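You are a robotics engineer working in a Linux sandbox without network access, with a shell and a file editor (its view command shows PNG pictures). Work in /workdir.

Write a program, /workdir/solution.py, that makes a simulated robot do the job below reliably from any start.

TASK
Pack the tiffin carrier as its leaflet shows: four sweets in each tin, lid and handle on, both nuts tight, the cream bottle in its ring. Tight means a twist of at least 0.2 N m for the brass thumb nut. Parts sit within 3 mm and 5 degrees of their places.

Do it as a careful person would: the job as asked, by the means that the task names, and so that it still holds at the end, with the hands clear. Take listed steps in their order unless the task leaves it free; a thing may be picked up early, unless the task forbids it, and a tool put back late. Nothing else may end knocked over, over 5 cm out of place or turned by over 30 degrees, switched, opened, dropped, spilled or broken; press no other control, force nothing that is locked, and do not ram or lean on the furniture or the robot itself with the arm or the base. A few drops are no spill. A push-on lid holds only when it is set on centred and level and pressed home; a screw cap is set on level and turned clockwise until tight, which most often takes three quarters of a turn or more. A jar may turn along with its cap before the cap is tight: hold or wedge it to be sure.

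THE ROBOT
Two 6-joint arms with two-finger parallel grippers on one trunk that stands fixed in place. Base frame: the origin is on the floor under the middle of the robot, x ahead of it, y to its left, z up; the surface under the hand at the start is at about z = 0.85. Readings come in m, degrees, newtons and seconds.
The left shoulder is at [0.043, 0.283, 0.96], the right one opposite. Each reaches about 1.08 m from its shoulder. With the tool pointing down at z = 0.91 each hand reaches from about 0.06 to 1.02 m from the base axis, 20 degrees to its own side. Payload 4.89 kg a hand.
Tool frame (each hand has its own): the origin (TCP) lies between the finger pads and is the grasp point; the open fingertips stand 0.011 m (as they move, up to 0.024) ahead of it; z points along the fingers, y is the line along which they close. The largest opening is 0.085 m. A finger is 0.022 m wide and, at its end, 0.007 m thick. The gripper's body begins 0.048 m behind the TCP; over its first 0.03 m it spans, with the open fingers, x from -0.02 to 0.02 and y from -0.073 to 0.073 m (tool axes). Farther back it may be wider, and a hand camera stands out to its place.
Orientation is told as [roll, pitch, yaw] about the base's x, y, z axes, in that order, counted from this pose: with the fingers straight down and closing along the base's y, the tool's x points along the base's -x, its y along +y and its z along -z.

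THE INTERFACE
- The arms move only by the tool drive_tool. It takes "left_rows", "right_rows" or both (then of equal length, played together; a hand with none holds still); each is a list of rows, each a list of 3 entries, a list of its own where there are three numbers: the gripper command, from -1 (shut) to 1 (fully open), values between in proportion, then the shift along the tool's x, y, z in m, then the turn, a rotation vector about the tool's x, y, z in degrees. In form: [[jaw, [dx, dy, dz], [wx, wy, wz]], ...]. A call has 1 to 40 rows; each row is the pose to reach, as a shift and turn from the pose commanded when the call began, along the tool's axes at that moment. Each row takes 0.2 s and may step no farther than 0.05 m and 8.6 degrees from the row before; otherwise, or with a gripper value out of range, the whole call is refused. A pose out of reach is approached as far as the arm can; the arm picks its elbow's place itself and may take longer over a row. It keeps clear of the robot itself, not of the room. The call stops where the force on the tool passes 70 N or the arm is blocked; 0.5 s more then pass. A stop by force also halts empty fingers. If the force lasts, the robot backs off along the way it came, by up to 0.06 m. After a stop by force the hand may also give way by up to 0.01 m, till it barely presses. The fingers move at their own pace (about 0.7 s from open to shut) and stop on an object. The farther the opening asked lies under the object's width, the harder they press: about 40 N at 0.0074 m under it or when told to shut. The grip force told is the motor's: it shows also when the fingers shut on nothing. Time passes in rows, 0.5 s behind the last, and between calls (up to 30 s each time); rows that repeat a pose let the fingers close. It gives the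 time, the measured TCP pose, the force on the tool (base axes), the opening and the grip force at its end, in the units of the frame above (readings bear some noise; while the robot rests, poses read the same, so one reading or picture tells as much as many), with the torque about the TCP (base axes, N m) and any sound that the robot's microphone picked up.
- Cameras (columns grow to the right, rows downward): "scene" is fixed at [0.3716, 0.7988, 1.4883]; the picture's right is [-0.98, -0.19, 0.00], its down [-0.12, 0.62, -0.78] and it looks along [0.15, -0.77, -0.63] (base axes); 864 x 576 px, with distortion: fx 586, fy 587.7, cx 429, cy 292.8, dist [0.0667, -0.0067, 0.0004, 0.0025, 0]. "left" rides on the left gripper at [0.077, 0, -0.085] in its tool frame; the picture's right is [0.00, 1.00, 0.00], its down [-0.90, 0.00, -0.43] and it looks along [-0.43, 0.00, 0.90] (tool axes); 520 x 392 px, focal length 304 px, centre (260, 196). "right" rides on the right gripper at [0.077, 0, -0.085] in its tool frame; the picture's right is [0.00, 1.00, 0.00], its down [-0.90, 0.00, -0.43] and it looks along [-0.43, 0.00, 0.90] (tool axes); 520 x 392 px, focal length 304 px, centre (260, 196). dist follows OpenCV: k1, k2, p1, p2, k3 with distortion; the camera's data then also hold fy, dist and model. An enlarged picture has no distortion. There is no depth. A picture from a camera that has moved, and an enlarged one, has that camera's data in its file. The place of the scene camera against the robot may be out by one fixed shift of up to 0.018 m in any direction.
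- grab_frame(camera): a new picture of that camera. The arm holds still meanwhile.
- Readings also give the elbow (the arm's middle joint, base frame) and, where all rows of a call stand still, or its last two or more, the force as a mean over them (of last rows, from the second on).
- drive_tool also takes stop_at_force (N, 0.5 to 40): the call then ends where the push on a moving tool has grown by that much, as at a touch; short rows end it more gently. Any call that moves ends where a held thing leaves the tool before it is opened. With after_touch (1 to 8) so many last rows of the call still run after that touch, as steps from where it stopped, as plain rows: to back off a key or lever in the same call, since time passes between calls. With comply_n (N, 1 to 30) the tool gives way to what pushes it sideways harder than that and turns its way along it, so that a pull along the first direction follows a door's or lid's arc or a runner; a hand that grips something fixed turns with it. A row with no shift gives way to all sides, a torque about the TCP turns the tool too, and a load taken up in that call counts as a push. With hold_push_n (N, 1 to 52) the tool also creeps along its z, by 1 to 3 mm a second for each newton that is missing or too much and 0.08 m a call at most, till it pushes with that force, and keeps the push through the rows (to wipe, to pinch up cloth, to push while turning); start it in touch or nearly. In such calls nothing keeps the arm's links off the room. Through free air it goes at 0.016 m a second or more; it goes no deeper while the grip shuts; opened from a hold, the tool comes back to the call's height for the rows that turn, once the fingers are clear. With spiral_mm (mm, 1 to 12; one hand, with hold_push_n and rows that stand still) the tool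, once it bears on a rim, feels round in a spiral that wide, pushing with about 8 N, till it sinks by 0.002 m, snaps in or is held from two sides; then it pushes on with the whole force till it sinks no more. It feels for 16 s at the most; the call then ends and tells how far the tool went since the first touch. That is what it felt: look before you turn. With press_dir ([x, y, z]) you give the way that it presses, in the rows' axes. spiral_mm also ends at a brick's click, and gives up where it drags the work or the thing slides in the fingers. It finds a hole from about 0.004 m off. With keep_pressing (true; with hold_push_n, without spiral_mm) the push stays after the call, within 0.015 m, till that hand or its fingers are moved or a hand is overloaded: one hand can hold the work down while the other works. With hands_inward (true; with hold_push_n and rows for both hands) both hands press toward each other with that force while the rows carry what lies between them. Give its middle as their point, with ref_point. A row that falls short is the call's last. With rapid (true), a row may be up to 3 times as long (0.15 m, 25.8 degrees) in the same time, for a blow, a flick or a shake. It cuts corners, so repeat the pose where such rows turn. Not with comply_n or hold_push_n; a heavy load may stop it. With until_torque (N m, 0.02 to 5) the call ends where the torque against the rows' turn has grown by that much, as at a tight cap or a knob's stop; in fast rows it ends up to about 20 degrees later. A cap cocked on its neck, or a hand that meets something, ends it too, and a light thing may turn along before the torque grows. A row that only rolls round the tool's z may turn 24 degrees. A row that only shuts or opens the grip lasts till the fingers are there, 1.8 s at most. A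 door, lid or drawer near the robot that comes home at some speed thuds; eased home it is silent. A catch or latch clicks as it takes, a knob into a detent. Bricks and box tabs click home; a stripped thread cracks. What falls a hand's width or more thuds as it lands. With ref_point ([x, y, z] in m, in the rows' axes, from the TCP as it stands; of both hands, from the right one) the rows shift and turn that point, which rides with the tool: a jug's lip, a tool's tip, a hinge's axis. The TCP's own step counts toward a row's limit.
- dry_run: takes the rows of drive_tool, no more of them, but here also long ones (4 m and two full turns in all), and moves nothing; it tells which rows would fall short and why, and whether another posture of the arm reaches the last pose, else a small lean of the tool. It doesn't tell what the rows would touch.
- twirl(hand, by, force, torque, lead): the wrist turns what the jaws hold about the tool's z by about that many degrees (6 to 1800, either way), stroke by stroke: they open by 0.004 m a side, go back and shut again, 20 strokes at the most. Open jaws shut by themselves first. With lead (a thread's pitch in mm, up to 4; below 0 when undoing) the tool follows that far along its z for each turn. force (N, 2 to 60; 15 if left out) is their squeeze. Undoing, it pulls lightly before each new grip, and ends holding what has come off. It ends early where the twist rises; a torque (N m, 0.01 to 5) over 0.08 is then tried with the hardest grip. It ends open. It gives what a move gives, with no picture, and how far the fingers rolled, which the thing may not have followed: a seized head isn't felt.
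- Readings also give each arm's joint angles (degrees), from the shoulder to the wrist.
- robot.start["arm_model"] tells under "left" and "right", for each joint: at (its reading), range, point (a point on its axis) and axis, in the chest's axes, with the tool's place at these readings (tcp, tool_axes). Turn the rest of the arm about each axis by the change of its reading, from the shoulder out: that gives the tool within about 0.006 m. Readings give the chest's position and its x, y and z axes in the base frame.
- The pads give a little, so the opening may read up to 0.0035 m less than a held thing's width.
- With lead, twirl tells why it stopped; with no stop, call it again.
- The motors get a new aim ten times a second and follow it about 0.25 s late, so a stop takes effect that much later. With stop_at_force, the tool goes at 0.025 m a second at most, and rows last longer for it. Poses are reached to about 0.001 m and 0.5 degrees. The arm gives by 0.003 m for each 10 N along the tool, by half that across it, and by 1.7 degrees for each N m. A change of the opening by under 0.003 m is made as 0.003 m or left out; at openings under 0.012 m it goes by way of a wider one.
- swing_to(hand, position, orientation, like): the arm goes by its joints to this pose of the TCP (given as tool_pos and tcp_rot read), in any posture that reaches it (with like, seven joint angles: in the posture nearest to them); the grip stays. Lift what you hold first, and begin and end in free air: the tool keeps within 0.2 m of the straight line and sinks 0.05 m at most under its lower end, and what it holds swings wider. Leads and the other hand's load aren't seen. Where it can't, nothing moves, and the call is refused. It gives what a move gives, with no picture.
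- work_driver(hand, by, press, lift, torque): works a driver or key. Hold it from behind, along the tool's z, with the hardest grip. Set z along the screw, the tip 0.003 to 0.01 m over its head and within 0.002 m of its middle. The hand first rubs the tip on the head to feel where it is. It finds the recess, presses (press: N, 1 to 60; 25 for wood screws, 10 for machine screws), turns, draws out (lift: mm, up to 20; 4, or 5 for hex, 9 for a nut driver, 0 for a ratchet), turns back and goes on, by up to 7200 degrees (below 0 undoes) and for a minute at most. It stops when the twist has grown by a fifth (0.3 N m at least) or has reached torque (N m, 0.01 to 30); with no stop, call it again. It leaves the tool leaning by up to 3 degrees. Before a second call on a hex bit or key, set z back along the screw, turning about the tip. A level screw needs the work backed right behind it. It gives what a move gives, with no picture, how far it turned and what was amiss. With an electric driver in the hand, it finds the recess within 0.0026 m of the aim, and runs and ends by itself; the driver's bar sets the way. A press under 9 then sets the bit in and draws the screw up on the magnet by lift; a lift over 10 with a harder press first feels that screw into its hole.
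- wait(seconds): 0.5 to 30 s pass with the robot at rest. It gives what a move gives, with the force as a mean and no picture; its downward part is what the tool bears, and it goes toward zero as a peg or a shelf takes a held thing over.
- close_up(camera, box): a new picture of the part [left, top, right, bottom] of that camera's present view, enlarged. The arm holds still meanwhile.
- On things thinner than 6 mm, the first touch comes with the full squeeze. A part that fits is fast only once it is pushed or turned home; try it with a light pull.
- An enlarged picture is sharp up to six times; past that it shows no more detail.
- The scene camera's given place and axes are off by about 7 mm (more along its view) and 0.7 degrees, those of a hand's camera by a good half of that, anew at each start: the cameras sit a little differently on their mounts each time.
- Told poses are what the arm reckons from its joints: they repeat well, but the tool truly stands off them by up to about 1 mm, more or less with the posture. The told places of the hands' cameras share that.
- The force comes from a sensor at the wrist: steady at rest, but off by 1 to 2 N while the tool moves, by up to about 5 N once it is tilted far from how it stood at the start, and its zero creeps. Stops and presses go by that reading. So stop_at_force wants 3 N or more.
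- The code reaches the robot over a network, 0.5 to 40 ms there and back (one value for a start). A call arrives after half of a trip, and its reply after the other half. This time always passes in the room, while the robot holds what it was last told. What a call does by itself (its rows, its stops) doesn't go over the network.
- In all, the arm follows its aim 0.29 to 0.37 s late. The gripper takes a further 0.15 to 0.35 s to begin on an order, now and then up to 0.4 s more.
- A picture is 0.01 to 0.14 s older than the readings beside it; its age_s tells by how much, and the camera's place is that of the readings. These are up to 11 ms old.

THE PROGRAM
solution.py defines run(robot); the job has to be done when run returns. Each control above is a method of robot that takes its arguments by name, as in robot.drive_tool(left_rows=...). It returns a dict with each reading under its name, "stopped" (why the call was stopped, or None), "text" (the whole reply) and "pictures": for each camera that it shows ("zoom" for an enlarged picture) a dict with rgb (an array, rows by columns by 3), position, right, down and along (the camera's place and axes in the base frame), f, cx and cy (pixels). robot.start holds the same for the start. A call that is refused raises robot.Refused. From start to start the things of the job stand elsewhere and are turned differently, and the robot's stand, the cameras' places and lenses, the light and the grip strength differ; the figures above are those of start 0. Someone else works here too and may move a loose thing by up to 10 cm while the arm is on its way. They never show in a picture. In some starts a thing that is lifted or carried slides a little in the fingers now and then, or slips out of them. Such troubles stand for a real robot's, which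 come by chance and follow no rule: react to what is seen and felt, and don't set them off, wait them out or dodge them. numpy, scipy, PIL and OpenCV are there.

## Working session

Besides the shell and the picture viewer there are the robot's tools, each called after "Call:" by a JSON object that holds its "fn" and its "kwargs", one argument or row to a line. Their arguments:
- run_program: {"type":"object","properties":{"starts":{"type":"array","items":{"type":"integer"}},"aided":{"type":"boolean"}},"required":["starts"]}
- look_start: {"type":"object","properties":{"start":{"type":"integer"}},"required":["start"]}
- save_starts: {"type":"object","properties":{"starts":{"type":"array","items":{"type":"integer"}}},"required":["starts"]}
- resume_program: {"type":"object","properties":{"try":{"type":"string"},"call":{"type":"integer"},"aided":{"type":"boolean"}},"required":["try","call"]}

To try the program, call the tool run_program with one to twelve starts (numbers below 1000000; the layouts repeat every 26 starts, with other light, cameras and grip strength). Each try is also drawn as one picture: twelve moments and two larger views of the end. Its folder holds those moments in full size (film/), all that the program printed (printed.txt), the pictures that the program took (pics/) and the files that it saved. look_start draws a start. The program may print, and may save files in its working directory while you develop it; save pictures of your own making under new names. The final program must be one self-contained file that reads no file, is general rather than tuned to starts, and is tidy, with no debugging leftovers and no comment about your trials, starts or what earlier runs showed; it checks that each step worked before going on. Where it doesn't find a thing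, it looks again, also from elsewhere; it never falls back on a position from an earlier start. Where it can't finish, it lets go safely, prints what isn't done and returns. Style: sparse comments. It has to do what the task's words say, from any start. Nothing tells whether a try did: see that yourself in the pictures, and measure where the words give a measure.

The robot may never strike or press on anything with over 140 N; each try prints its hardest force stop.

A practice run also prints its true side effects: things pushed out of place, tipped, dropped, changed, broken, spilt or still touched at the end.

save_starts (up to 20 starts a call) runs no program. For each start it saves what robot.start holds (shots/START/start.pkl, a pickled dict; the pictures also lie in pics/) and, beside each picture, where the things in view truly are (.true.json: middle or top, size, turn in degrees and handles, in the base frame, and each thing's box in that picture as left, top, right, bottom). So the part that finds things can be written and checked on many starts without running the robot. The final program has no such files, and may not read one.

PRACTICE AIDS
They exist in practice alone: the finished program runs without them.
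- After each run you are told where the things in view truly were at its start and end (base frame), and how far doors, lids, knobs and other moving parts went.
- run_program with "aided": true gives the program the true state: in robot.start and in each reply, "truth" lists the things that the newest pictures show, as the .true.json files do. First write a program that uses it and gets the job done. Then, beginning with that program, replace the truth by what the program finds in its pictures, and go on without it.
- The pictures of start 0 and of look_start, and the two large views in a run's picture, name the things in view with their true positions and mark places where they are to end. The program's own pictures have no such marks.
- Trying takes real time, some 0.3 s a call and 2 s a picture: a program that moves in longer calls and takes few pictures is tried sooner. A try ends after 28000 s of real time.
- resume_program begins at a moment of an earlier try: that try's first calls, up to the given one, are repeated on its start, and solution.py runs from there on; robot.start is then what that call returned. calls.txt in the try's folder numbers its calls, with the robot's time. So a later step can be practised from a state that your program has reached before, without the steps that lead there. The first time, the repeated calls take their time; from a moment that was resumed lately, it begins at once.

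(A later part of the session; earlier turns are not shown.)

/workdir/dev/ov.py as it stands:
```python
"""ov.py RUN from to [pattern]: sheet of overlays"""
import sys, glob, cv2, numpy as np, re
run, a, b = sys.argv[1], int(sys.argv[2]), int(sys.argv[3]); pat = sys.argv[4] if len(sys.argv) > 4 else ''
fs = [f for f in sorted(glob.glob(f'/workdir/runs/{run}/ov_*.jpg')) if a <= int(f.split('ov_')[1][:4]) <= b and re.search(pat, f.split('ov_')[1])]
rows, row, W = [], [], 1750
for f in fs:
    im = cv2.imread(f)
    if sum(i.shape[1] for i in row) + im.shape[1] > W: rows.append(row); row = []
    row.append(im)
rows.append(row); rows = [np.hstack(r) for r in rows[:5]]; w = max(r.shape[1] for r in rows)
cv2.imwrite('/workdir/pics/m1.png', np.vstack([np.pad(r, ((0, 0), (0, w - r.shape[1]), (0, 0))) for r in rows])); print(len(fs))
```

```bash
cd /workdir; grep -av "fit measure" runs/021_start26/log.txt | cut -c1-190 | sed 's/ cpu 0\.[0-9]//'; python3 dev/ov.py 021_start26 156 260
```

```text
[156 0] === STEP coconut pudding
[163 150]  identify inspect coconut pudding (753.2 -393.6 867.9 t0.1 y0.0) score 0.56 err [ 0.2 -0.6 -0.1] tilt 0
[163 150] seek right coconut pudding (753.2 -393.6 867.9 t0.1 y0.0) hold [ 753. -394.  890.] yaw -10 lean [0. 0. 0.] cpu 1.3
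[165 154]  guess pick coconut pudding (753.0 -393.3 867.8 t0.1 y0.0) moved [-0.2  0.3 -0.1] score 0.66 err [ 0.  -0.3 -0.2] tilt 0
[166 157] touch right False left [-0.1  0.   0.1] F [0.2 0.4 0.2] T [-0.05  0.03  0.01]
[167 158] grip right asked 29.4 width 29.9 squeeze 1.6
[168 158]  guess load_seen coconut pudding (753.0 -393.9 867.8 t0.2 y0.0) moved [-0.  -0.5 -0.2] score 0.39 err [ 0.   0.1 -0.2] tilt 0
[170 160]  guess load_seen coconut pudding (752.7 -393.9 927.2 t0.1 y0.0) moved [-0.  -0.7 -0.7] score 0.34 err [-0.3 -0.9 -0.8] tilt 0
[170 160] regard_load coconut pudding (-0.1 -0.2 22.5 t179.9 y170.1) w 29.9 sq 1.4
[172 164]  guess load_seen coconut pudding (689.5 5.0 1060.4 t0.3 y60.3) moved [ 0.4 -0.4 -0.8] score 0.71 err [ 0.5 -0.  -0.6] tilt 0
[172 164] regard_load coconut pudding (-0.0 -0.1 22.6 t179.9 y170.1) w 29.9 sq 1.5
[175 166]  guess load_seen coconut pudding (688.9 4.4 908.5 t0.2 y60.2) moved [ 0.1 -0.1 -0.7] score 0.59 err [-0.1  0.4 -0.5] tilt 0
[175 166] regard_load coconut pudding (-0.0 0.3 22.5 t179.9 y170.1) w 29.9 sq 0.7
[178 169] touch right False left [ 0.2 -0.3  0. ] F [0.4 0.  0.2] T [0.01 0.06 0.03]
[179 171] grip right asked 38.0 width 37.6 squeeze 0.0
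[181 172] dry right hand would fall short: row 3 (row 3: joint 3 at its end (1 is at the shoulder); short by 0.008 m and 2.0 degrees; another po
[183 175]  guess check_sweets coconut pudding (687.7 2.6 882.8 t0.5 y90.4) moved [-0.4 -1.6 -0.8] score 0.54 err [-0.3 -0.4  0.8] tilt 0
[183 175] === STEP coconut pudding
[189 180]  identify inspect coconut pudding (557.7 -153.5 868.0 t0.1 y0.0) score 0.62 err [-0.3 -0.5 -0. ] tilt 0
[189 180] seek right coconut pudding (557.7 -153.5 868.0 t0.1 y0.0) hold [ 558. -153.  890.] yaw 10 lean [0. 0. 0.]
[191 183]  guess pick coconut pudding (557.9 -153.3 867.9 t0.1 y0.0) moved [ 0.3  0.2 -0.1] score 0.68 err [-0.1 -0.3 -0.1] tilt 0
[192 186] touch right False left [-0.  -0.2  0.4] F [0.  0.5 0.6] T [-0.06 -0.01  0.04]
[193 188] grip right asked 29.4 width 30.4 squeeze 1.1
[194 188]  guess load_seen coconut pudding (558.2 -154.0 867.9 t0.1 y0.0) moved [ 0.2 -0.5 -0.3] score 0.69 err [ 0.2  0.  -0.1] tilt 0
[196 189]  guess load_seen coconut pudding (558.0 -153.9 926.4 t0.1 y0.0) moved [ 0.2 -0.3 -0.6] score 0.75 err [ 0.   0.1 -0.6] tilt 0
[196 189] regard_load coconut pudding (-0.1 0.2 22.6 t179.8 y-170.0) w 30.4 sq 1.0
[198 193]  guess load_seen coconut pudding (687.9 -45.7 1060.4 t0.2 y-59.5) moved [-0.3 -0.4 -0.4] score 0.35 err [-0.1  0.3 -0.6] tilt 0
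[198 193] regard_load coconut pudding (-0.1 0.0 22.3 t179.8 y-170.0) w 30.4 sq 1.3
[201 195]  guess load_seen coconut pudding (688.6 -44.5 909.1 t0.4 y-59.4) moved [-0.3 -0.4  0.3] score 0.30 err [-0.4 -0.5  1.1] tilt 0
[201 195] regard_load coconut pudding (-0.1 -0.0 21.6 t179.8 y-170.0) w 30.4 sq 1.5
[204 198] touch right False left [ 0.1 -0.1  0.6] F [ 0.1  0.7 -0.1] T [-0.11  0.01  0.02]
[205 199] grip right asked 38.0 width 38.1 squeeze 0.0
[211 205]  guess check_sweets coconut pudding (688.2 2.7 882.4 t0.9 y90.3) moved [-0.1 -1.5 -1.4] score 0.54 err [ 0.2 -0.3  0.4] tilt 0
[211 205]  guess check_sweets coconut pudding (688.2 -45.3 882.5 t2.5 y90.3) moved [-0.3 -0.5 -1.3] score 0.54 err [-0.8 -0.3  0.5] tilt 0
[211 205] === STEP coconut pudding
[212 205] dry left hand would fall short: row 4, 5 (row 4: the arm would meet the other arm; short by 0.115 m and 11.0 degrees; no clear posture
[213 205] dry left hand would fall short: row 4, 5 (row 4: the arm would meet the other arm; short by 0.165 m and 18.0 degrees; no clear posture
[214 205] dry left hand would fall short: row 4, 5 (row 4: the arm would meet the other arm; short by 0.115 m and 11.0 degrees; no clear posture
[215 205] dry left hand would fall short: row 4, 5 (row 4: the arm would meet the other arm; short by 0.134 m and 13.0 degrees; no clear posture
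[216 205] dry left hand would fall short: row 4, 5 (row 4: the arm would meet the other arm; short by 0.163 m and 18.0 degrees; no clear posture
[217 205] dry left hand would fall short: row 4, 5 (row 4: the arm would meet the other arm; short by 0.16 m and 17.0 degrees; no clear posture 
[218 205] dry left hand would fall short: row 4, 5 (row 4: the arm would meet the other arm; short by 0.156 m and 16.0 degrees; no clear posture
[219 205] dry left hand would fall short: row 4, 5 (row 4: the arm would meet the other arm; short by 0.115 m and 11.0 degrees; no clear posture
[220 205] dry left hand would fall short: row 4, 5 (row 4: the arm would meet the other arm; short by 0.165 m and 18.0 degrees; no clear posture
[221 205] dry left hand would fall short: row 4, 5 (row 4: the arm would meet the other arm; short by 0.156 m and 16.0 degrees; no clear posture
[222 205] dry left hand would fall short: row 4, 5 (row 4: the arm would meet the other arm; short by 0.127 m and 14.0 degrees; no clear posture
[223 205] dry left hand would fall short: row 4, 5 (row 4: the arm would meet the other arm; short by 0.133 m and 13.0 degrees; no clear posture
[224 205] dry left hand would fall short: row 4, 5 (row 4: the arm would meet the other arm; short by 0.159 m and 17.0 degrees; no clear posture
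[225 205] dry left hand would fall short: row 4, 5 (row 4: the arm would meet the other arm; short by 0.152 m and 15.0 degrees; no clear posture
[226 205] dry left hand would fall short: row 4, 5 (row 4: the arm would meet the other arm; short by 0.115 m and 11.0 degrees; no clear posture
[227 205] dry left hand would fall short: row 4, 5 (row 4: the arm would meet the other arm; short by 0.134 m and 13.0 degrees; no clear posture
[228 205] dry left hand would fall short: row 4, 5 (row 4: the arm would meet the other arm; short by 0.163 m and 18.0 degrees; no clear posture
[229 205] dry left hand would fall short: row 4, 5 (row 4: the arm would meet the other arm; short by 0.153 m and 15.0 degrees; no clear posture
[230 205] dry left hand would fall short: row 4, 5 (row 4: the arm would meet the other arm; short by 0.16 m and 17.0 degrees; no clear posture 
[231 205] dry left hand would fall short: row 4, 5 (row 4: the arm would meet the other arm; short by 0.156 m and 16.0 degrees; no clear posture
[232 205] dry left hand would fall short: row 4, 5 (row 4: the arm would meet the other arm; short by 0.151 m and 15.0 degrees; no clear posture
[233 205] dry left hand would fall short: row 4, 5 (row 4: the arm would meet the other arm; short by 0.127 m and 14.0 degrees; no clear posture
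[234 205] dry left hand would fall short: row 4, 5 (row 4: the arm would meet the other arm; short by 0.156 m and 17.0 degrees; no clear posture
[235 205] dry left hand would fall short: row 4, 5 (row 4: the arm would meet the other arm; short by 0.156 m and 16.0 degrees; no clear posture
[236 205] dry left hand would fall short: row 4, 5 (row 4: the arm would meet the other arm; short by 0.127 m and 14.0 degrees; no clear posture
[237 205] dry left hand would fall short: row 4, 5 (row 4: the arm would meet the other arm; short by 0.133 m and 13.0 degrees; no clear posture
[238 205] dry left hand would fall short: row 4, 5 (row 4: the arm would meet the other arm; short by 0.159 m and 17.0 degrees; no clear posture
[239 205] dry left hand would fall short: row 4, 5 (row 4: the arm would meet the other arm; short by 0.149 m and 15.0 degrees; no clear posture
[240 205] dry left hand would fall short: row 4, 5 (row 4: the arm would meet the other arm; short by 0.152 m and 15.0 degrees; no clear posture
[241 205] dry left hand would fall short: row 4, 5 (row 4: the arm would meet the other arm; short by 0.156 m and 17.0 degrees; no clear posture
[242 205] dry left hand would fall short: row 4, 5 (row 4: the arm would meet the other arm; short by 0.153 m and 15.0 degrees; no clear posture
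[243 205] dry left hand would fall short: row 4, 5 (row 4: the arm would meet the other arm; short by 0.151 m and 15.0 degrees; no clear posture
[244 205] dry left hand would fall short: row 4, 5 (row 4: the arm would meet the other arm; short by 0.127 m and 14.0 degrees; no clear posture
[245 205] dry left hand would fall short: row 4, 5 (row 4: the arm would meet the other arm; short by 0.156 m and 17.0 degrees; no clear posture
[246 205] dry left hand would fall short: row 4, 5 (row 4: the arm would meet the other arm; short by 0.149 m and 15.0 degrees; no clear posture
[247 205] dry left hand would fall short: row 4, 5 (row 4: the arm would meet the other arm; short by 0.156 m and 17.0 degrees; no clear posture
[253 213]  identify inspect coconut pudding (627.1 -429.9 864.0 t24.8 y0.4) score 0.67 err [ 0.1  0.1 -0. ] tilt 25
[283 213] seek right coconut pudding (627.1 -429.9 864.0 t24.8 y0.4) hold [ 627. -440.  887.] yaw -91 lean [25. -0.  0.] cpu 3.7
[285 220]  guess pick coconut pudding (626.5 -429.6 863.9 t24.8 y0.4) moved [-0.6  0.3 -0. ] score 0.68 err [-0.5  0.4 -0.1] tilt 25
[286 223] touch right False left [-0.6  0.4 -0.2] F [-0.2  0.9  0.6] T [-0.19 -0.04  0.01]
[287 225] grip right asked 29.4 width 29.9 squeeze 0.8
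[288 225]  guess load_seen coconut pudding (625.8 -430.0 864.8 t24.8 y0.4) moved [-0.1 -0.3  0.8] score 0.63 err [-0.2  0.   0.8] tilt 25
[290 227]  guess load_seen coconut pudding (626.2 -430.0 925.6 t24.8 y0.4) moved [-0.1 -0.3  0.7] score 0.68 err [0.2 0.  0.6] tilt 25
[290 227] regard_load coconut pudding (-0.4 -0.0 24.6 t179.6 y88.7) w 29.9 sq 0.6
[292 233]  guess load_seen coconut pudding (531.4 59.7 897.2 t0.2 y119.8) moved [ 0.2 -0.3 -0.3] score 0.71 err [ 0.4 -0.3 -0.8] tilt 0
[292 233] regard_load coconut pudding (-0.4 -0.2 25.6 t179.6 y88.7) w 29.9 sq 1.0
[293 236] touch right False left [ 0.7  0.5 -0.4] F [-0.2  0.3  0.6] T [-0.06 -0.02  0.01]
[294 237] grip right asked 38.0 width 37.6 squeeze 0.0
[295 239] set_aside (530.6 60.5 866.6 t0.2 y119.8)
[295 239] === STEP coconut pudding
[302 249]  identify inspect coconut pudding (531.0 60.9 867.6 t0.0 y-0.0) score 0.66 err [ 1.  -0.1 -0.4] tilt 0
[302 249] seek left coconut pudding (531.0 60.9 867.6 t0.0 y-0.0) hold [531.  61. 890.] yaw -50 lean [0. 0. 0.]
[304 254]  guess pick coconut pudding (531.2 61.1 867.5 t0.0 y-0.0) moved [ 0.2  0.2 -0.1] score 0.67 err [ 1.2  0.1 -0.5] tilt 0
[305 257] touch left False left [ 0.2  0.2 -0.4] F [-0.6  0.2  1.2] T [ 0.   -0.07  0.01]
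[306 259] drive_tool stopped: stopped in row 3 (left hand): the held thing left the tool; the commanded pose is now the measured one | 
[307 260] grip left asked 29.4 width 29.7 squeeze 0.7
[308 260]  guess load_seen coconut pudding (532.1 61.8 867.6 t0.0 y-0.0) moved [ 0.6  0.4 -0.6] score 0.31 err [ 1.1  0.8 -0.4] tilt 0
[310 261]  guess load_seen coconut pudding (531.9 62.0 927.7 t0.0 y-0.0) moved [ 0.7  0.5 -0.8] score 0.36 err [ 0.9 -0.  -0.3] tilt 0
[310 261] regard_load coconut pudding (-0.1 0.1 21.6 t179.7 y129.9) w 29.7 sq 0.1
[312 264]  guess load_seen coconut pudding (639.5 4.6 1061.7 t0.1 y0.5) moved [ 0.4  0.4 -0.3] score 0.28 err [ 0.5  0.6 -0.3] tilt 0
[312 264] regard_load coconut pudding (-0.0 -0.2 21.2 t179.7 y129.9) w 29.7 sq 0.5
[315 266]  guess load_seen coconut pudding (640.9 5.0 906.6 t0.1 y0.5) moved [ 0.4  0.3 -1.2] score 0.30 err [ 0.9 -0.  -1.4] tilt 0
[315 266] regard_load coconut pudding (-0.1 -0.2 22.0 t179.7 y129.9) w 29.7 sq 0.0
[318 269] touch left False left [-0.3 -0.5  0. ] F [-0.2  0.3  0.9] T [-0.03 -0.04 -0.01]
[319 271] grip left asked 38.0 width 38.5 squeeze 0.0
[321 272] dry left hand would fall short: row 3 (row 3: joint 3 at its end (1 is at the shoulder); short by 0.008 m and 2.0 degrees; another pos
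[323 276]  guess check_sweets coconut pudding (688.5 3.6 882.2 t1.8 y90.4) moved [-0.6 -1.5 -0.8] score 0.52 err [0.5 0.6 0.2] tilt 0
[323 276]  guess check_sweets coconut pudding (688.8 -44.0 882.6 t2.1 y90.4) moved [-0.6 -0.1 -0.3] score 0.56 err [-0.2  1.   0.6] tilt 0
[323 276]  guess check_sweets coconut pudding (640.0 6.6 883.1 t2.9 y90.4) moved [-0.1  1.8  0.1] score 0.48 err [1.  1.6 1.1] tilt 0
[323 276] === STEP coconut pudding
[370 287]  identify inspect coconut pudding (432.9 -14.2 864.8 t29.8 y-7.4) score 0.68 err [-0.1 -0.2 -0.2] tilt 31
[371 287] dry left hand would fall short: row 3 (row 3: the arm would meet the other arm; short by 0.199 m and 9.0 degrees; another posture of t
[372 287] dry left hand would fall short: row 7, 8, 9 (row 7: the arm would meet the other arm; short by 0.037 m and 13.0 degrees; another postu
[373 287] dry left hand would fall short: row 3 (row 3: the arm would meet the other arm; short by 0.224 m and 9.0 degrees; no clear posture rea
[374 287] dry left hand would fall short: row 3 (row 3: the arm would meet the other arm; short by 0.2 m and 10.0 degrees; another posture of th
[375 287] dry left hand would fall short: row 7, 8, 9 (row 7: the arm would meet the other arm; short by 0.035 m and 12.0 degrees; another postu
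[376 287] dry left hand would fall short: row 6, 7, 8, 9 (row 6: the arm would meet the other arm; short by 0.008 m and 3.0 degrees; no clear po
[377 287] dry left hand would fall short: row 3 (row 3: the arm would meet the other arm; short by 0.196 m and 9.0 degrees; another posture of t
[378 287] dry left hand would fall short: row 2, 3 (row 2: the arm would meet the other arm; short by 0.017 m and 1.0 degrees; no clear posture 
[379 287] dry left hand would fall short: row 3 (row 3: the arm would meet the other arm; short by 0.202 m and 12.0 degrees; another posture of 
[380 287] dry left hand would fall short: row 7, 8, 9 (row 7: the arm would meet the other arm; short by 0.023 m and 8.0 degrees; another postur
[381 287] dry left hand would fall short: row 7, 8, 9 (row 7: the arm would meet the other arm; short by 0.038 m and 14.0 degrees; another postu
[382 287] dry left hand would fall short: row 3 (row 3: the arm would meet the other arm; short by 0.199 m and 9.0 degrees; another posture of t
[383 287] dry left hand would fall short: row 6, 7, 8, 9 (row 6: the arm would meet the other arm; short by 0.024 m and 8.0 degrees; no clear po
[384 287] dry left hand would fall short: row 3 (row 3: the arm would meet the other arm; short by 0.223 m and 9.0 degrees; no clear posture rea
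[385 287] dry left hand would fall short: row 2, 3 (row 2: the arm would meet the other arm; short by 0.036 m and 1.0 degrees; no clear posture 
[386 287] dry left hand would fall short: row 3 (row 3: the arm would meet the other arm; short by 0.197 m and 10.0 degrees; another posture of 
[387 287] dry left hand would fall short: row 7, 8, 9 (row 7: the arm would meet the other arm; short by 0.037 m and 13.0 degrees; another postu
[388 287] dry left hand would fall short: row 3 (row 3: the arm would meet the other arm; short by 0.2 m and 12.0 degrees; another posture of th
< truncated lines 126-340 >
...by 0.014 m and 5.0 degrees; no clear po
[604 287] dry left hand would fall short: row 5, 6, 7, 8, 9 (row 5: the arm would meet the other arm; short by 0.005 m and 2.0 degrees; no clear
[605 287] dry left hand would fall short: row 5, 6, 7, 8, 9 (row 5: the arm would meet the other arm; short by 0.012 m and 5.0 degrees; no clear
[606 287] dry left hand would fall short: row 2, 3 (row 2: the arm would meet the other arm; short by 0.083 m and 2.0 degrees; no clear posture 
[607 287] dry left hand would fall short: row 7, 8, 9 (row 7: the arm would meet the other arm; short by 0.035 m and 11.0 degrees; another postu
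[608 287] dry left hand would fall short: row 2, 3 (row 2: the arm would meet the other arm; short by 0.06 m and 1.0 degrees; no clear posture r
[609 287] dry left hand would fall short: row 5, 6, 7, 8 (row 5: the arm would meet the other arm; short by 0.029 m and 9.0 degrees; no clear po
[610 287] dry left hand would fall short: row 2, 3 (row 2: the arm would meet the other arm; short by 0.059 m and 2.0 degrees; no clear posture 
[611 287] dry left hand would fall short: row 2, 3 (row 2: the arm would meet the other arm; short by 0.039 m and 1.0 degrees; no clear posture 
[612 287] dry left hand would fall short: row 2, 3 (row 2: the arm would meet the other arm; short by 0.029 m and 1.0 degrees; no clear posture 
[613 287] dry left hand would fall short: row 8, 9, 10 (row 8: the arm would meet the other arm; short by 0.036 m and 14.0 degrees; another post
[614 287] dry left hand would fall short: row 2, 3 (row 2: the arm would meet the other arm; short by 0.077 m and 2.0 degrees; no clear posture 
[615 287] dry left hand would fall short: row 5, 6, 7, 8, 9 (row 5: the arm would meet the other arm; short by 0.023 m and 8.0 degrees; no clear
[616 287] dry left hand would fall short: row 3 (row 3: the arm would meet the other arm; short by 0.2 m and 14.0 degrees; another posture of th
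[617 287] dry left hand would fall short: row 5, 6, 7, 8 (row 5: the arm would meet the other arm; short by 0.03 m and 10.0 degrees; no clear po
[618 287] dry left hand would fall short: row 5, 6, 7, 8, 9 (row 5: the arm would meet the other arm; short by 0.008 m and 3.0 degrees; no clear
[619 287] dry left hand would fall short: row 2, 3 (row 2: the arm would meet the other arm; short by 0.037 m and 1.0 degrees; no clear posture 
[620 287] dry left hand would fall short: row 2, 3 (row 2: the arm would meet the other arm; short by 0.025 m and 1.0 degrees; no clear posture 
[621 287] dry left hand would fall short: row 6, 7, 8, 9 (row 6: the arm would meet the other arm; short by 0.057 m and 22.0 degrees; no clear p
[622 287] dry left hand would fall short: row 2, 3 (row 2: the arm would meet the other arm; short by 0.081 m and 2.0 degrees; no clear posture 
[623 287] dry left hand would fall short: row 5, 6, 7, 8, 9 (row 5: the arm would meet the other arm; short by 0.036 m and 13.0 degrees; no clea
[624 287] dry left hand would fall short: row 5, 6, 7, 8 (row 5: the arm would meet the other arm; short by 0.025 m and 8.0 degrees; no clear po
[625 287] dry left hand would fall short: row 5, 6, 7, 8 (row 5: the arm would meet the other arm; short by 0.022 m and 7.0 degrees; no clear po
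[626 287] dry left hand would fall short: row 6, 7, 8, 9 (row 6: the arm would meet the other arm; short by 0.063 m and 23.0 degrees; no clear p
[627 287] dry left hand would fall short: row 2, 3 (row 2: the arm would meet the other arm; short by 0.084 m and 4.0 degrees; no clear posture 
[628 287] dry left hand would fall short: row 5, 6, 7, 8, 9 (row 5: the arm would meet the other arm; short by 0.022 m and 8.0 degrees; no clear
[629 287] dry left hand would fall short: row 5, 6, 7, 8 (row 5: the arm would meet the other arm; short by 0.031 m and 10.0 degrees; no clear p
[630 287] dry left hand would fall short: row 2, 3 (row 2: the arm would meet the other arm; short by 0.069 m and 2.0 degrees; no clear posture 
[631 287] dry left hand would fall short: row 2, 3 (row 2: the arm would meet the other arm; short by 0.037 m and 1.0 degrees; no clear posture 
[632 287] dry left hand would fall short: row 2, 3 (row 2: the arm would meet the other arm; short by 0.036 m and 1.0 degrees; no clear posture 
[633 287] dry left hand would fall short: row 2, 3 (row 2: the arm would meet the other arm; short by 0.082 m and 2.0 degrees; no clear posture 
[634 287] dry left hand would fall short: row 2, 3 (row 2: the arm would meet the other arm; short by 0.033 m and 1.0 degrees; no clear posture 
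[635 287] dry left hand would fall short: row 5, 6, 7, 8, 9 (row 5: the arm would meet the other arm; short by 0.032 m and 12.0 degrees; no clea
[636 287] dry left hand would fall short: row 5, 6, 7, 8 (row 5: the arm would meet the other arm; short by 0.03 m and 10.0 degrees; no clear po
[637 287] dry left hand would fall short: row 5, 6, 7, 8, 9 (row 5: the arm would meet the other arm; short by 0.006 m and 2.0 degrees; no clear
[638 287] dry left hand would fall short: row 5, 6, 7, 8, 9 (row 5: the arm would meet the other arm; short by 0.012 m and 5.0 degrees; no clear
[639 287] dry left hand would fall short: row 2, 3 (row 2: the arm would meet the other arm; short by 0.084 m and 2.0 degrees; no clear posture 
[640 287] dry left hand would fall short: row 5, 6, 7, 8 (row 5: the arm would meet the other arm; short by 0.017 m and 6.0 degrees; no clear po
[641 287] dry left hand would fall short: row 5, 6, 7, 8, 9 (row 5: the arm would meet the other arm; short by 0.037 m and 13.0 degrees; no clea
[642 287] dry left hand would fall short: row 5, 6, 7, 8 (row 5: the arm would meet the other arm; short by 0.029 m and 9.0 degrees; no clear po
[643 287] dry left hand would fall short: row 2, 3 (row 2: the arm would meet the other arm; short by 0.033 m and 1.0 degrees; no clear posture 
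[644 287] dry left hand would fall short: row 2, 3 (row 2: the arm would meet the other arm; short by 0.038 m and 1.0 degrees; no clear posture 
[645 287] dry left hand would fall short: row 5, 6, 7, 8, 9 (row 5: the arm would meet the other arm; short by 0.031 m and 11.0 degrees; no clea
[646 287] dry left hand would fall short: row 2, 3 (row 2: the arm would meet the other arm; short by 0.077 m and 2.0 degrees; no clear posture 
[647 287] dry left hand would fall short: row 5, 6, 7, 8 (row 5: the arm would meet the other arm; short by 0.03 m and 10.0 degrees; no clear po
[648 287] dry left hand would fall short: row 2, 3 (row 2: the arm would meet the other arm; short by 0.083 m and 2.0 degrees; no clear posture 
[649 287] dry left hand would fall short: row 2, 3 (row 2: the arm would meet the other arm; short by 0.025 m and 1.0 degrees; no clear posture 
[650 287] dry left hand would fall short: row 5, 6, 7, 8 (row 5: the arm would meet the other arm; short by 0.025 m and 8.0 degrees; no clear po
[651 287] dry left hand would fall short: row 5, 6, 7, 8, 9 (row 5: the arm would meet the other arm; short by 0.036 m and 13.0 degrees; no clea
[652 287] dry left hand would fall short: row 2, 3 (row 2: the arm would meet the other arm; short by 0.084 m and 4.0 degrees; no clear posture 
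[653 287] dry left hand would fall short: row 5, 6, 7, 8, 9 (row 5: the arm would meet the other arm; short by 0.023 m and 8.0 degrees; no clear
[654 287] dry left hand would fall short: row 5, 6, 7, 8 (row 5: the arm would meet the other arm; short by 0.03 m and 10.0 degrees; no clear po
[655 287] dry left hand would fall short: row 5, 6, 7, 8, 9 (row 5: the arm would meet the other arm; short by 0.038 m and 14.0 degrees; no clea
[656 287] dry left hand would fall short: row 2, 3 (row 2: the arm would meet the other arm; short by 0.037 m and 1.0 degrees; no clear posture 
[657 287] dry left hand would fall short: row 2, 3 (row 2: the arm would meet the other arm; short by 0.025 m and 1.0 degrees; no clear posture 
[658 287] dry left hand would fall short: row 2, 3 (row 2: the arm would meet the other arm; short by 0.081 m and 2.0 degrees; no clear posture 
[659 287] dry left hand would fall short: row 5, 6, 7, 8, 9 (row 5: the arm would meet the other arm; short by 0.036 m and 13.0 degrees; no clea
[660 287] dry left hand would fall short: row 5, 6, 7, 8 (row 5: the arm would meet the other arm; short by 0.025 m and 8.0 degrees; no clear po
[661 287] dry left hand would fall short: row 2, 3 (row 2: the arm would meet the other arm; short by 0.084 m and 4.0 degrees; no clear posture 
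[662 287] dry left hand would fall short: row 5, 6, 7, 8 (row 5: the arm would meet the other arm; short by 0.017 m and 6.0 degrees; no clear po
[663 287] dry left hand would fall short: row 5, 6, 7, 8, 9 (row 5: the arm would meet the other arm; short by 0.037 m and 13.0 degrees; no clea
[664 287] dry left hand would fall short: row 2, 3 (row 2: the arm would meet the other arm; short by 0.033 m and 1.0 degrees; no clear posture 
[665 287] dry left hand would fall short: row 5, 6, 7, 8, 9 (row 5: the arm would meet the other arm; short by 0.032 m and 12.0 degrees; no clea
[666 287] dry left hand would fall short: row 5, 6, 7, 8 (row 5: the arm would meet the other arm; short by 0.03 m and 10.0 degrees; no clear po
[667 287] dry left hand would fall short: row 2, 3 (row 2: the arm would meet the other arm; short by 0.084 m and 2.0 degrees; no clear posture 
[668 287] dry left hand would fall short: row 5, 6, 7, 8 (row 5: the arm would meet the other arm; short by 0.017 m and 6.0 degrees; no clear po
[669 287] dry left hand would fall short: row 5, 6, 7, 8, 9 (row 5: the arm would meet the other arm; short by 0.037 m and 13.0 degrees; no clea
[684 287] seek right coconut pudding (432.9 -14.2 864.8 t29.8 y-7.4) hold [422. -14. 884.] yaw -1 lean [ -0. -30.   0.] cpu 10.8
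[686 305]  guess pick coconut pudding (433.5 -14.7 864.8 t29.9 y-7.4) moved [ 0.6 -0.5 -0. ] score 0.74 err [ 0.5 -0.7 -0.2] tilt 31
[687 308] touch right False left [0.3 0.2 0.8] F [-0.4  0.6 -0.6] T [-0.05 -0.14 -0.05]
[688 310] grip right asked 29.4 width 29.9 squeeze 1.5
[689 310]  guess load_seen coconut pudding (433.5 -14.9 864.6 t29.9 y-7.4) moved [ 0.1 -0.4 -0.3] score 0.66 err [ 0.5  0.1 -0.4] tilt 30
[691 312]  guess load_seen coconut pudding (433.2 -15.4 924.2 t29.9 y-7.4) moved [-0.2 -0.2  0.4] score 0.67 err [ 0.2 -0.4  0.2] tilt 30
[691 312] regard_load coconut pudding (0.5 0.2 21.7 t179.8 y-174.0) w 29.9 sq 1.0
[693 316]  guess load_seen coconut pudding (529.5 59.3 897.6 t0.1 y30.0) moved [ 0.1 -0.3  0.1] score 0.64 err [ 0.5  0.3 -1.4] tilt 1
[693 316] regard_load coconut pudding (0.6 0.2 22.1 t179.8 y-174.0) w 29.9 sq 1.2
[694 319] touch right False left [0.9 0.2 0.4] F [0.5 0.7 0.5] T [-0.13  0.08  0.03]
[695 320] grip right asked 38.0 width 37.6 squeeze 0.1
[696 322] set_aside (531.0 60.2 867.4 t0.1 y30.0)
[696 322] === STEP coconut pudding
[703 332]  identify inspect coconut pudding (531.1 60.1 867.5 t0.1 y0.0) score 0.66 err [ 0.1  0.1 -0.5] tilt 0
[703 332] seek left coconut pudding (531.1 60.1 867.5 t0.1 y0.0) hold [531.  60. 889.] yaw -50 lean [0. 0. 0.] cpu 1.0
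[705 337]  guess pick coconut pudding (531.4 60.0 867.4 t0.1 y0.0) moved [ 0.3 -0.1 -0.1] score 0.66 err [ 0.4 -0.  -0.6] tilt 0
[706 340] touch left False left [ 0.  -0.4  0.4] F [ 0.  -0.2  1. ] T [0.03 0.01 0.02]
[707 342] grip left asked 29.4 width 29.9 squeeze 1.4
[708 342]  guess load_seen coconut pudding (531.7 60.2 866.9 t0.0 y-0.0) moved [ 0.5  0.4 -0.7] score 0.36 err [ 0.7  0.2 -1.1] tilt 0
[710 343]  guess load_seen coconut pudding (531.8 60.2 926.6 t0.0 y-0.0) moved [ 0.6  0.5 -0.5] score 0.36 err [ 0.8  0.2 -1.4] tilt 0
[710 343] regard_load coconut pudding (0.2 0.1 22.1 t179.7 y130.0) w 29.7 sq 0.9
[712 348]  guess load_seen coconut pudding (640.2 -43.5 1060.8 t0.1 y100.3) moved [-0.  -0.  -0.3] score 0.62 err [ 0.2  0.5 -1.2] tilt 0
[712 348] regard_load coconut pudding (0.3 -0.7 21.9 t179.7 y130.0) w 29.7 sq 1.6
[715 350]  guess load_seen coconut pudding (640.2 -43.4 906.4 t0.1 y100.2) moved [-0.1  0.1 -1.9] score 0.40 err [ 0.2  0.6 -1.6] tilt 2
[715 350] regard_load coconut pudding (0.2 -0.5 23.5 t179.7 y130.0) w 29.7 sq 1.1
[718 353] touch left False left [-0.1 -0.1 -0.2] F [-0.3  0.2  0.7] T [-0.02 -0.03  0.01]
[719 355] grip left asked 38.0 width 38.5 squeeze 0.0
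[721 356] dry left hand would fall short: row 3 (row 3: joint 3 at its end (1 is at the shoulder); short by 0.011 m and 2.0 degrees; another pos
[723 360]  guess check_sweets coconut pudding (688.3 3.1 882.3 t1.4 y90.3) moved [-0.6 -1.4 -0.7] score 0.55 err [0.3 0.1 0.3] tilt 0
[723 360]  guess check_sweets coconut pudding (688.6 -44.7 882.7 t1.6 y90.3) moved [-0.6 -0.2 -0.3] score 0.54 err [-0.4  0.3  0.7] tilt 0
[723 360]  guess check_sweets coconut pudding (639.5 6.0 883.1 t1.7 y90.3) moved [-0.4  1.8  0. ] score 0.48 err [0.5 1.  1.1] tilt 0
[723 360]  guess check_sweets coconut pudding (639.0 -44.6 882.9 t1.3 y90.4) moved [-1.2  0.1 -0.2] score 0.53 err [-0.  -0.6  0.9] tilt 0
[723 360] === STEP yellow tin
[724 360] dry right hand would fall short: row 2, 3 (row 2: the arm would meet the other arm; short by 0.057 m and 1.0 degrees; no clear posture
[729 363] dry left hand would fall short: row 1 (row 1: joint 3 at its end (1 is at the shoulder); short by 0.013 m and 2.0 degrees; another pos
[735 368]  fit inspect (670.6 155.2 857.8 t0.1 y-0.0) moved [-0.1  0.1  0.1] 0.1 share 0.97
[736 368] dry right hand would fall short: row 3 (row 3: the arm would meet the other arm; short by 0.111 m and 1.0 degrees; no clear posture re
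[736 368] seek left yellow tin (670.6 155.2 857.8 t0.1 y-0.0) hold [671. 216. 909.] yaw 180 lean [-0. -0.  0.]
[739 376]  fit pick (670.9 154.8 857.9 t0.1 y-0.0) moved [ 0.3 -0.4  0.1] 0.1 share 0.96
[741 379] touch left False left [0.5 0.3 0.2] F [-0.1 -0.4  0.6] T [0.06 0.01 0.  ]
[742 380] grip left asked 0.0 width 4.0 squeeze 28.6
[744 382]  fit load_seen (672.2 155.8 916.7 t0.6 y1.5) moved [ 1.2  1.1 -0.4] 1.1 share 0.96
[744 382]  fit load_seen (672.1 155.7 916.6 t0.6 y1.4) moved [ 4.9  1.1 -0.7] 6.0 share 0.96
[744 382]  fit load_seen (672.3 155.8 916.8 t0.5 y1.5) moved [-2.5  1.1 -0.5] 6.0 share 0.92
[744 382] regard_load yellow tin (1.0 60.2 51.6 t179.6 y-1.2) w 4.0 sq 29.2
[746 387]  fit load_seen (665.3 -20.0 1021.9 t0.5 y92.4) moved [ 0.4 -0.6 -4.3] 2.1 share 0.93
[746 387]  fit load_seen (665.4 -20.1 1021.9 t0.6 y92.3) moved [ 0.5  3.2 -4.5] 6.2 share 0.93
[746 387]  fit load_seen (664.0 -16.7 1026.5 t3.0 y90.7) moved [-1.  -1.1  0. ] 4.0 share 0.40
[746 387] regard_load yellow tin (0.4 60.5 55.9 t179.3 y-3.3) w 4.0 sq 28.5
[749 390] touch left False left [ 0.3 -0.3 -0.1] F [-0.3 -0.1 -0.2] T [0.   0.05 0.  ]
[750 395] touch left True left [ 0.2 -0.2  5.7] F [-0.3 -0.1  1.7] T [ 0.03  0.09 -0.01]
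[751 397] grip left asked 15.0 width 14.7 squeeze 0.0
[757 404] dry left hand would fall short: row 1 (row 1: joint 3 at its end (1 is at the shoulder); short by 0.023 m and 4.0 degrees; another pos
[757 404] === STEP golden yolk sweet
[757 404] exit
[757 404] END
28
```

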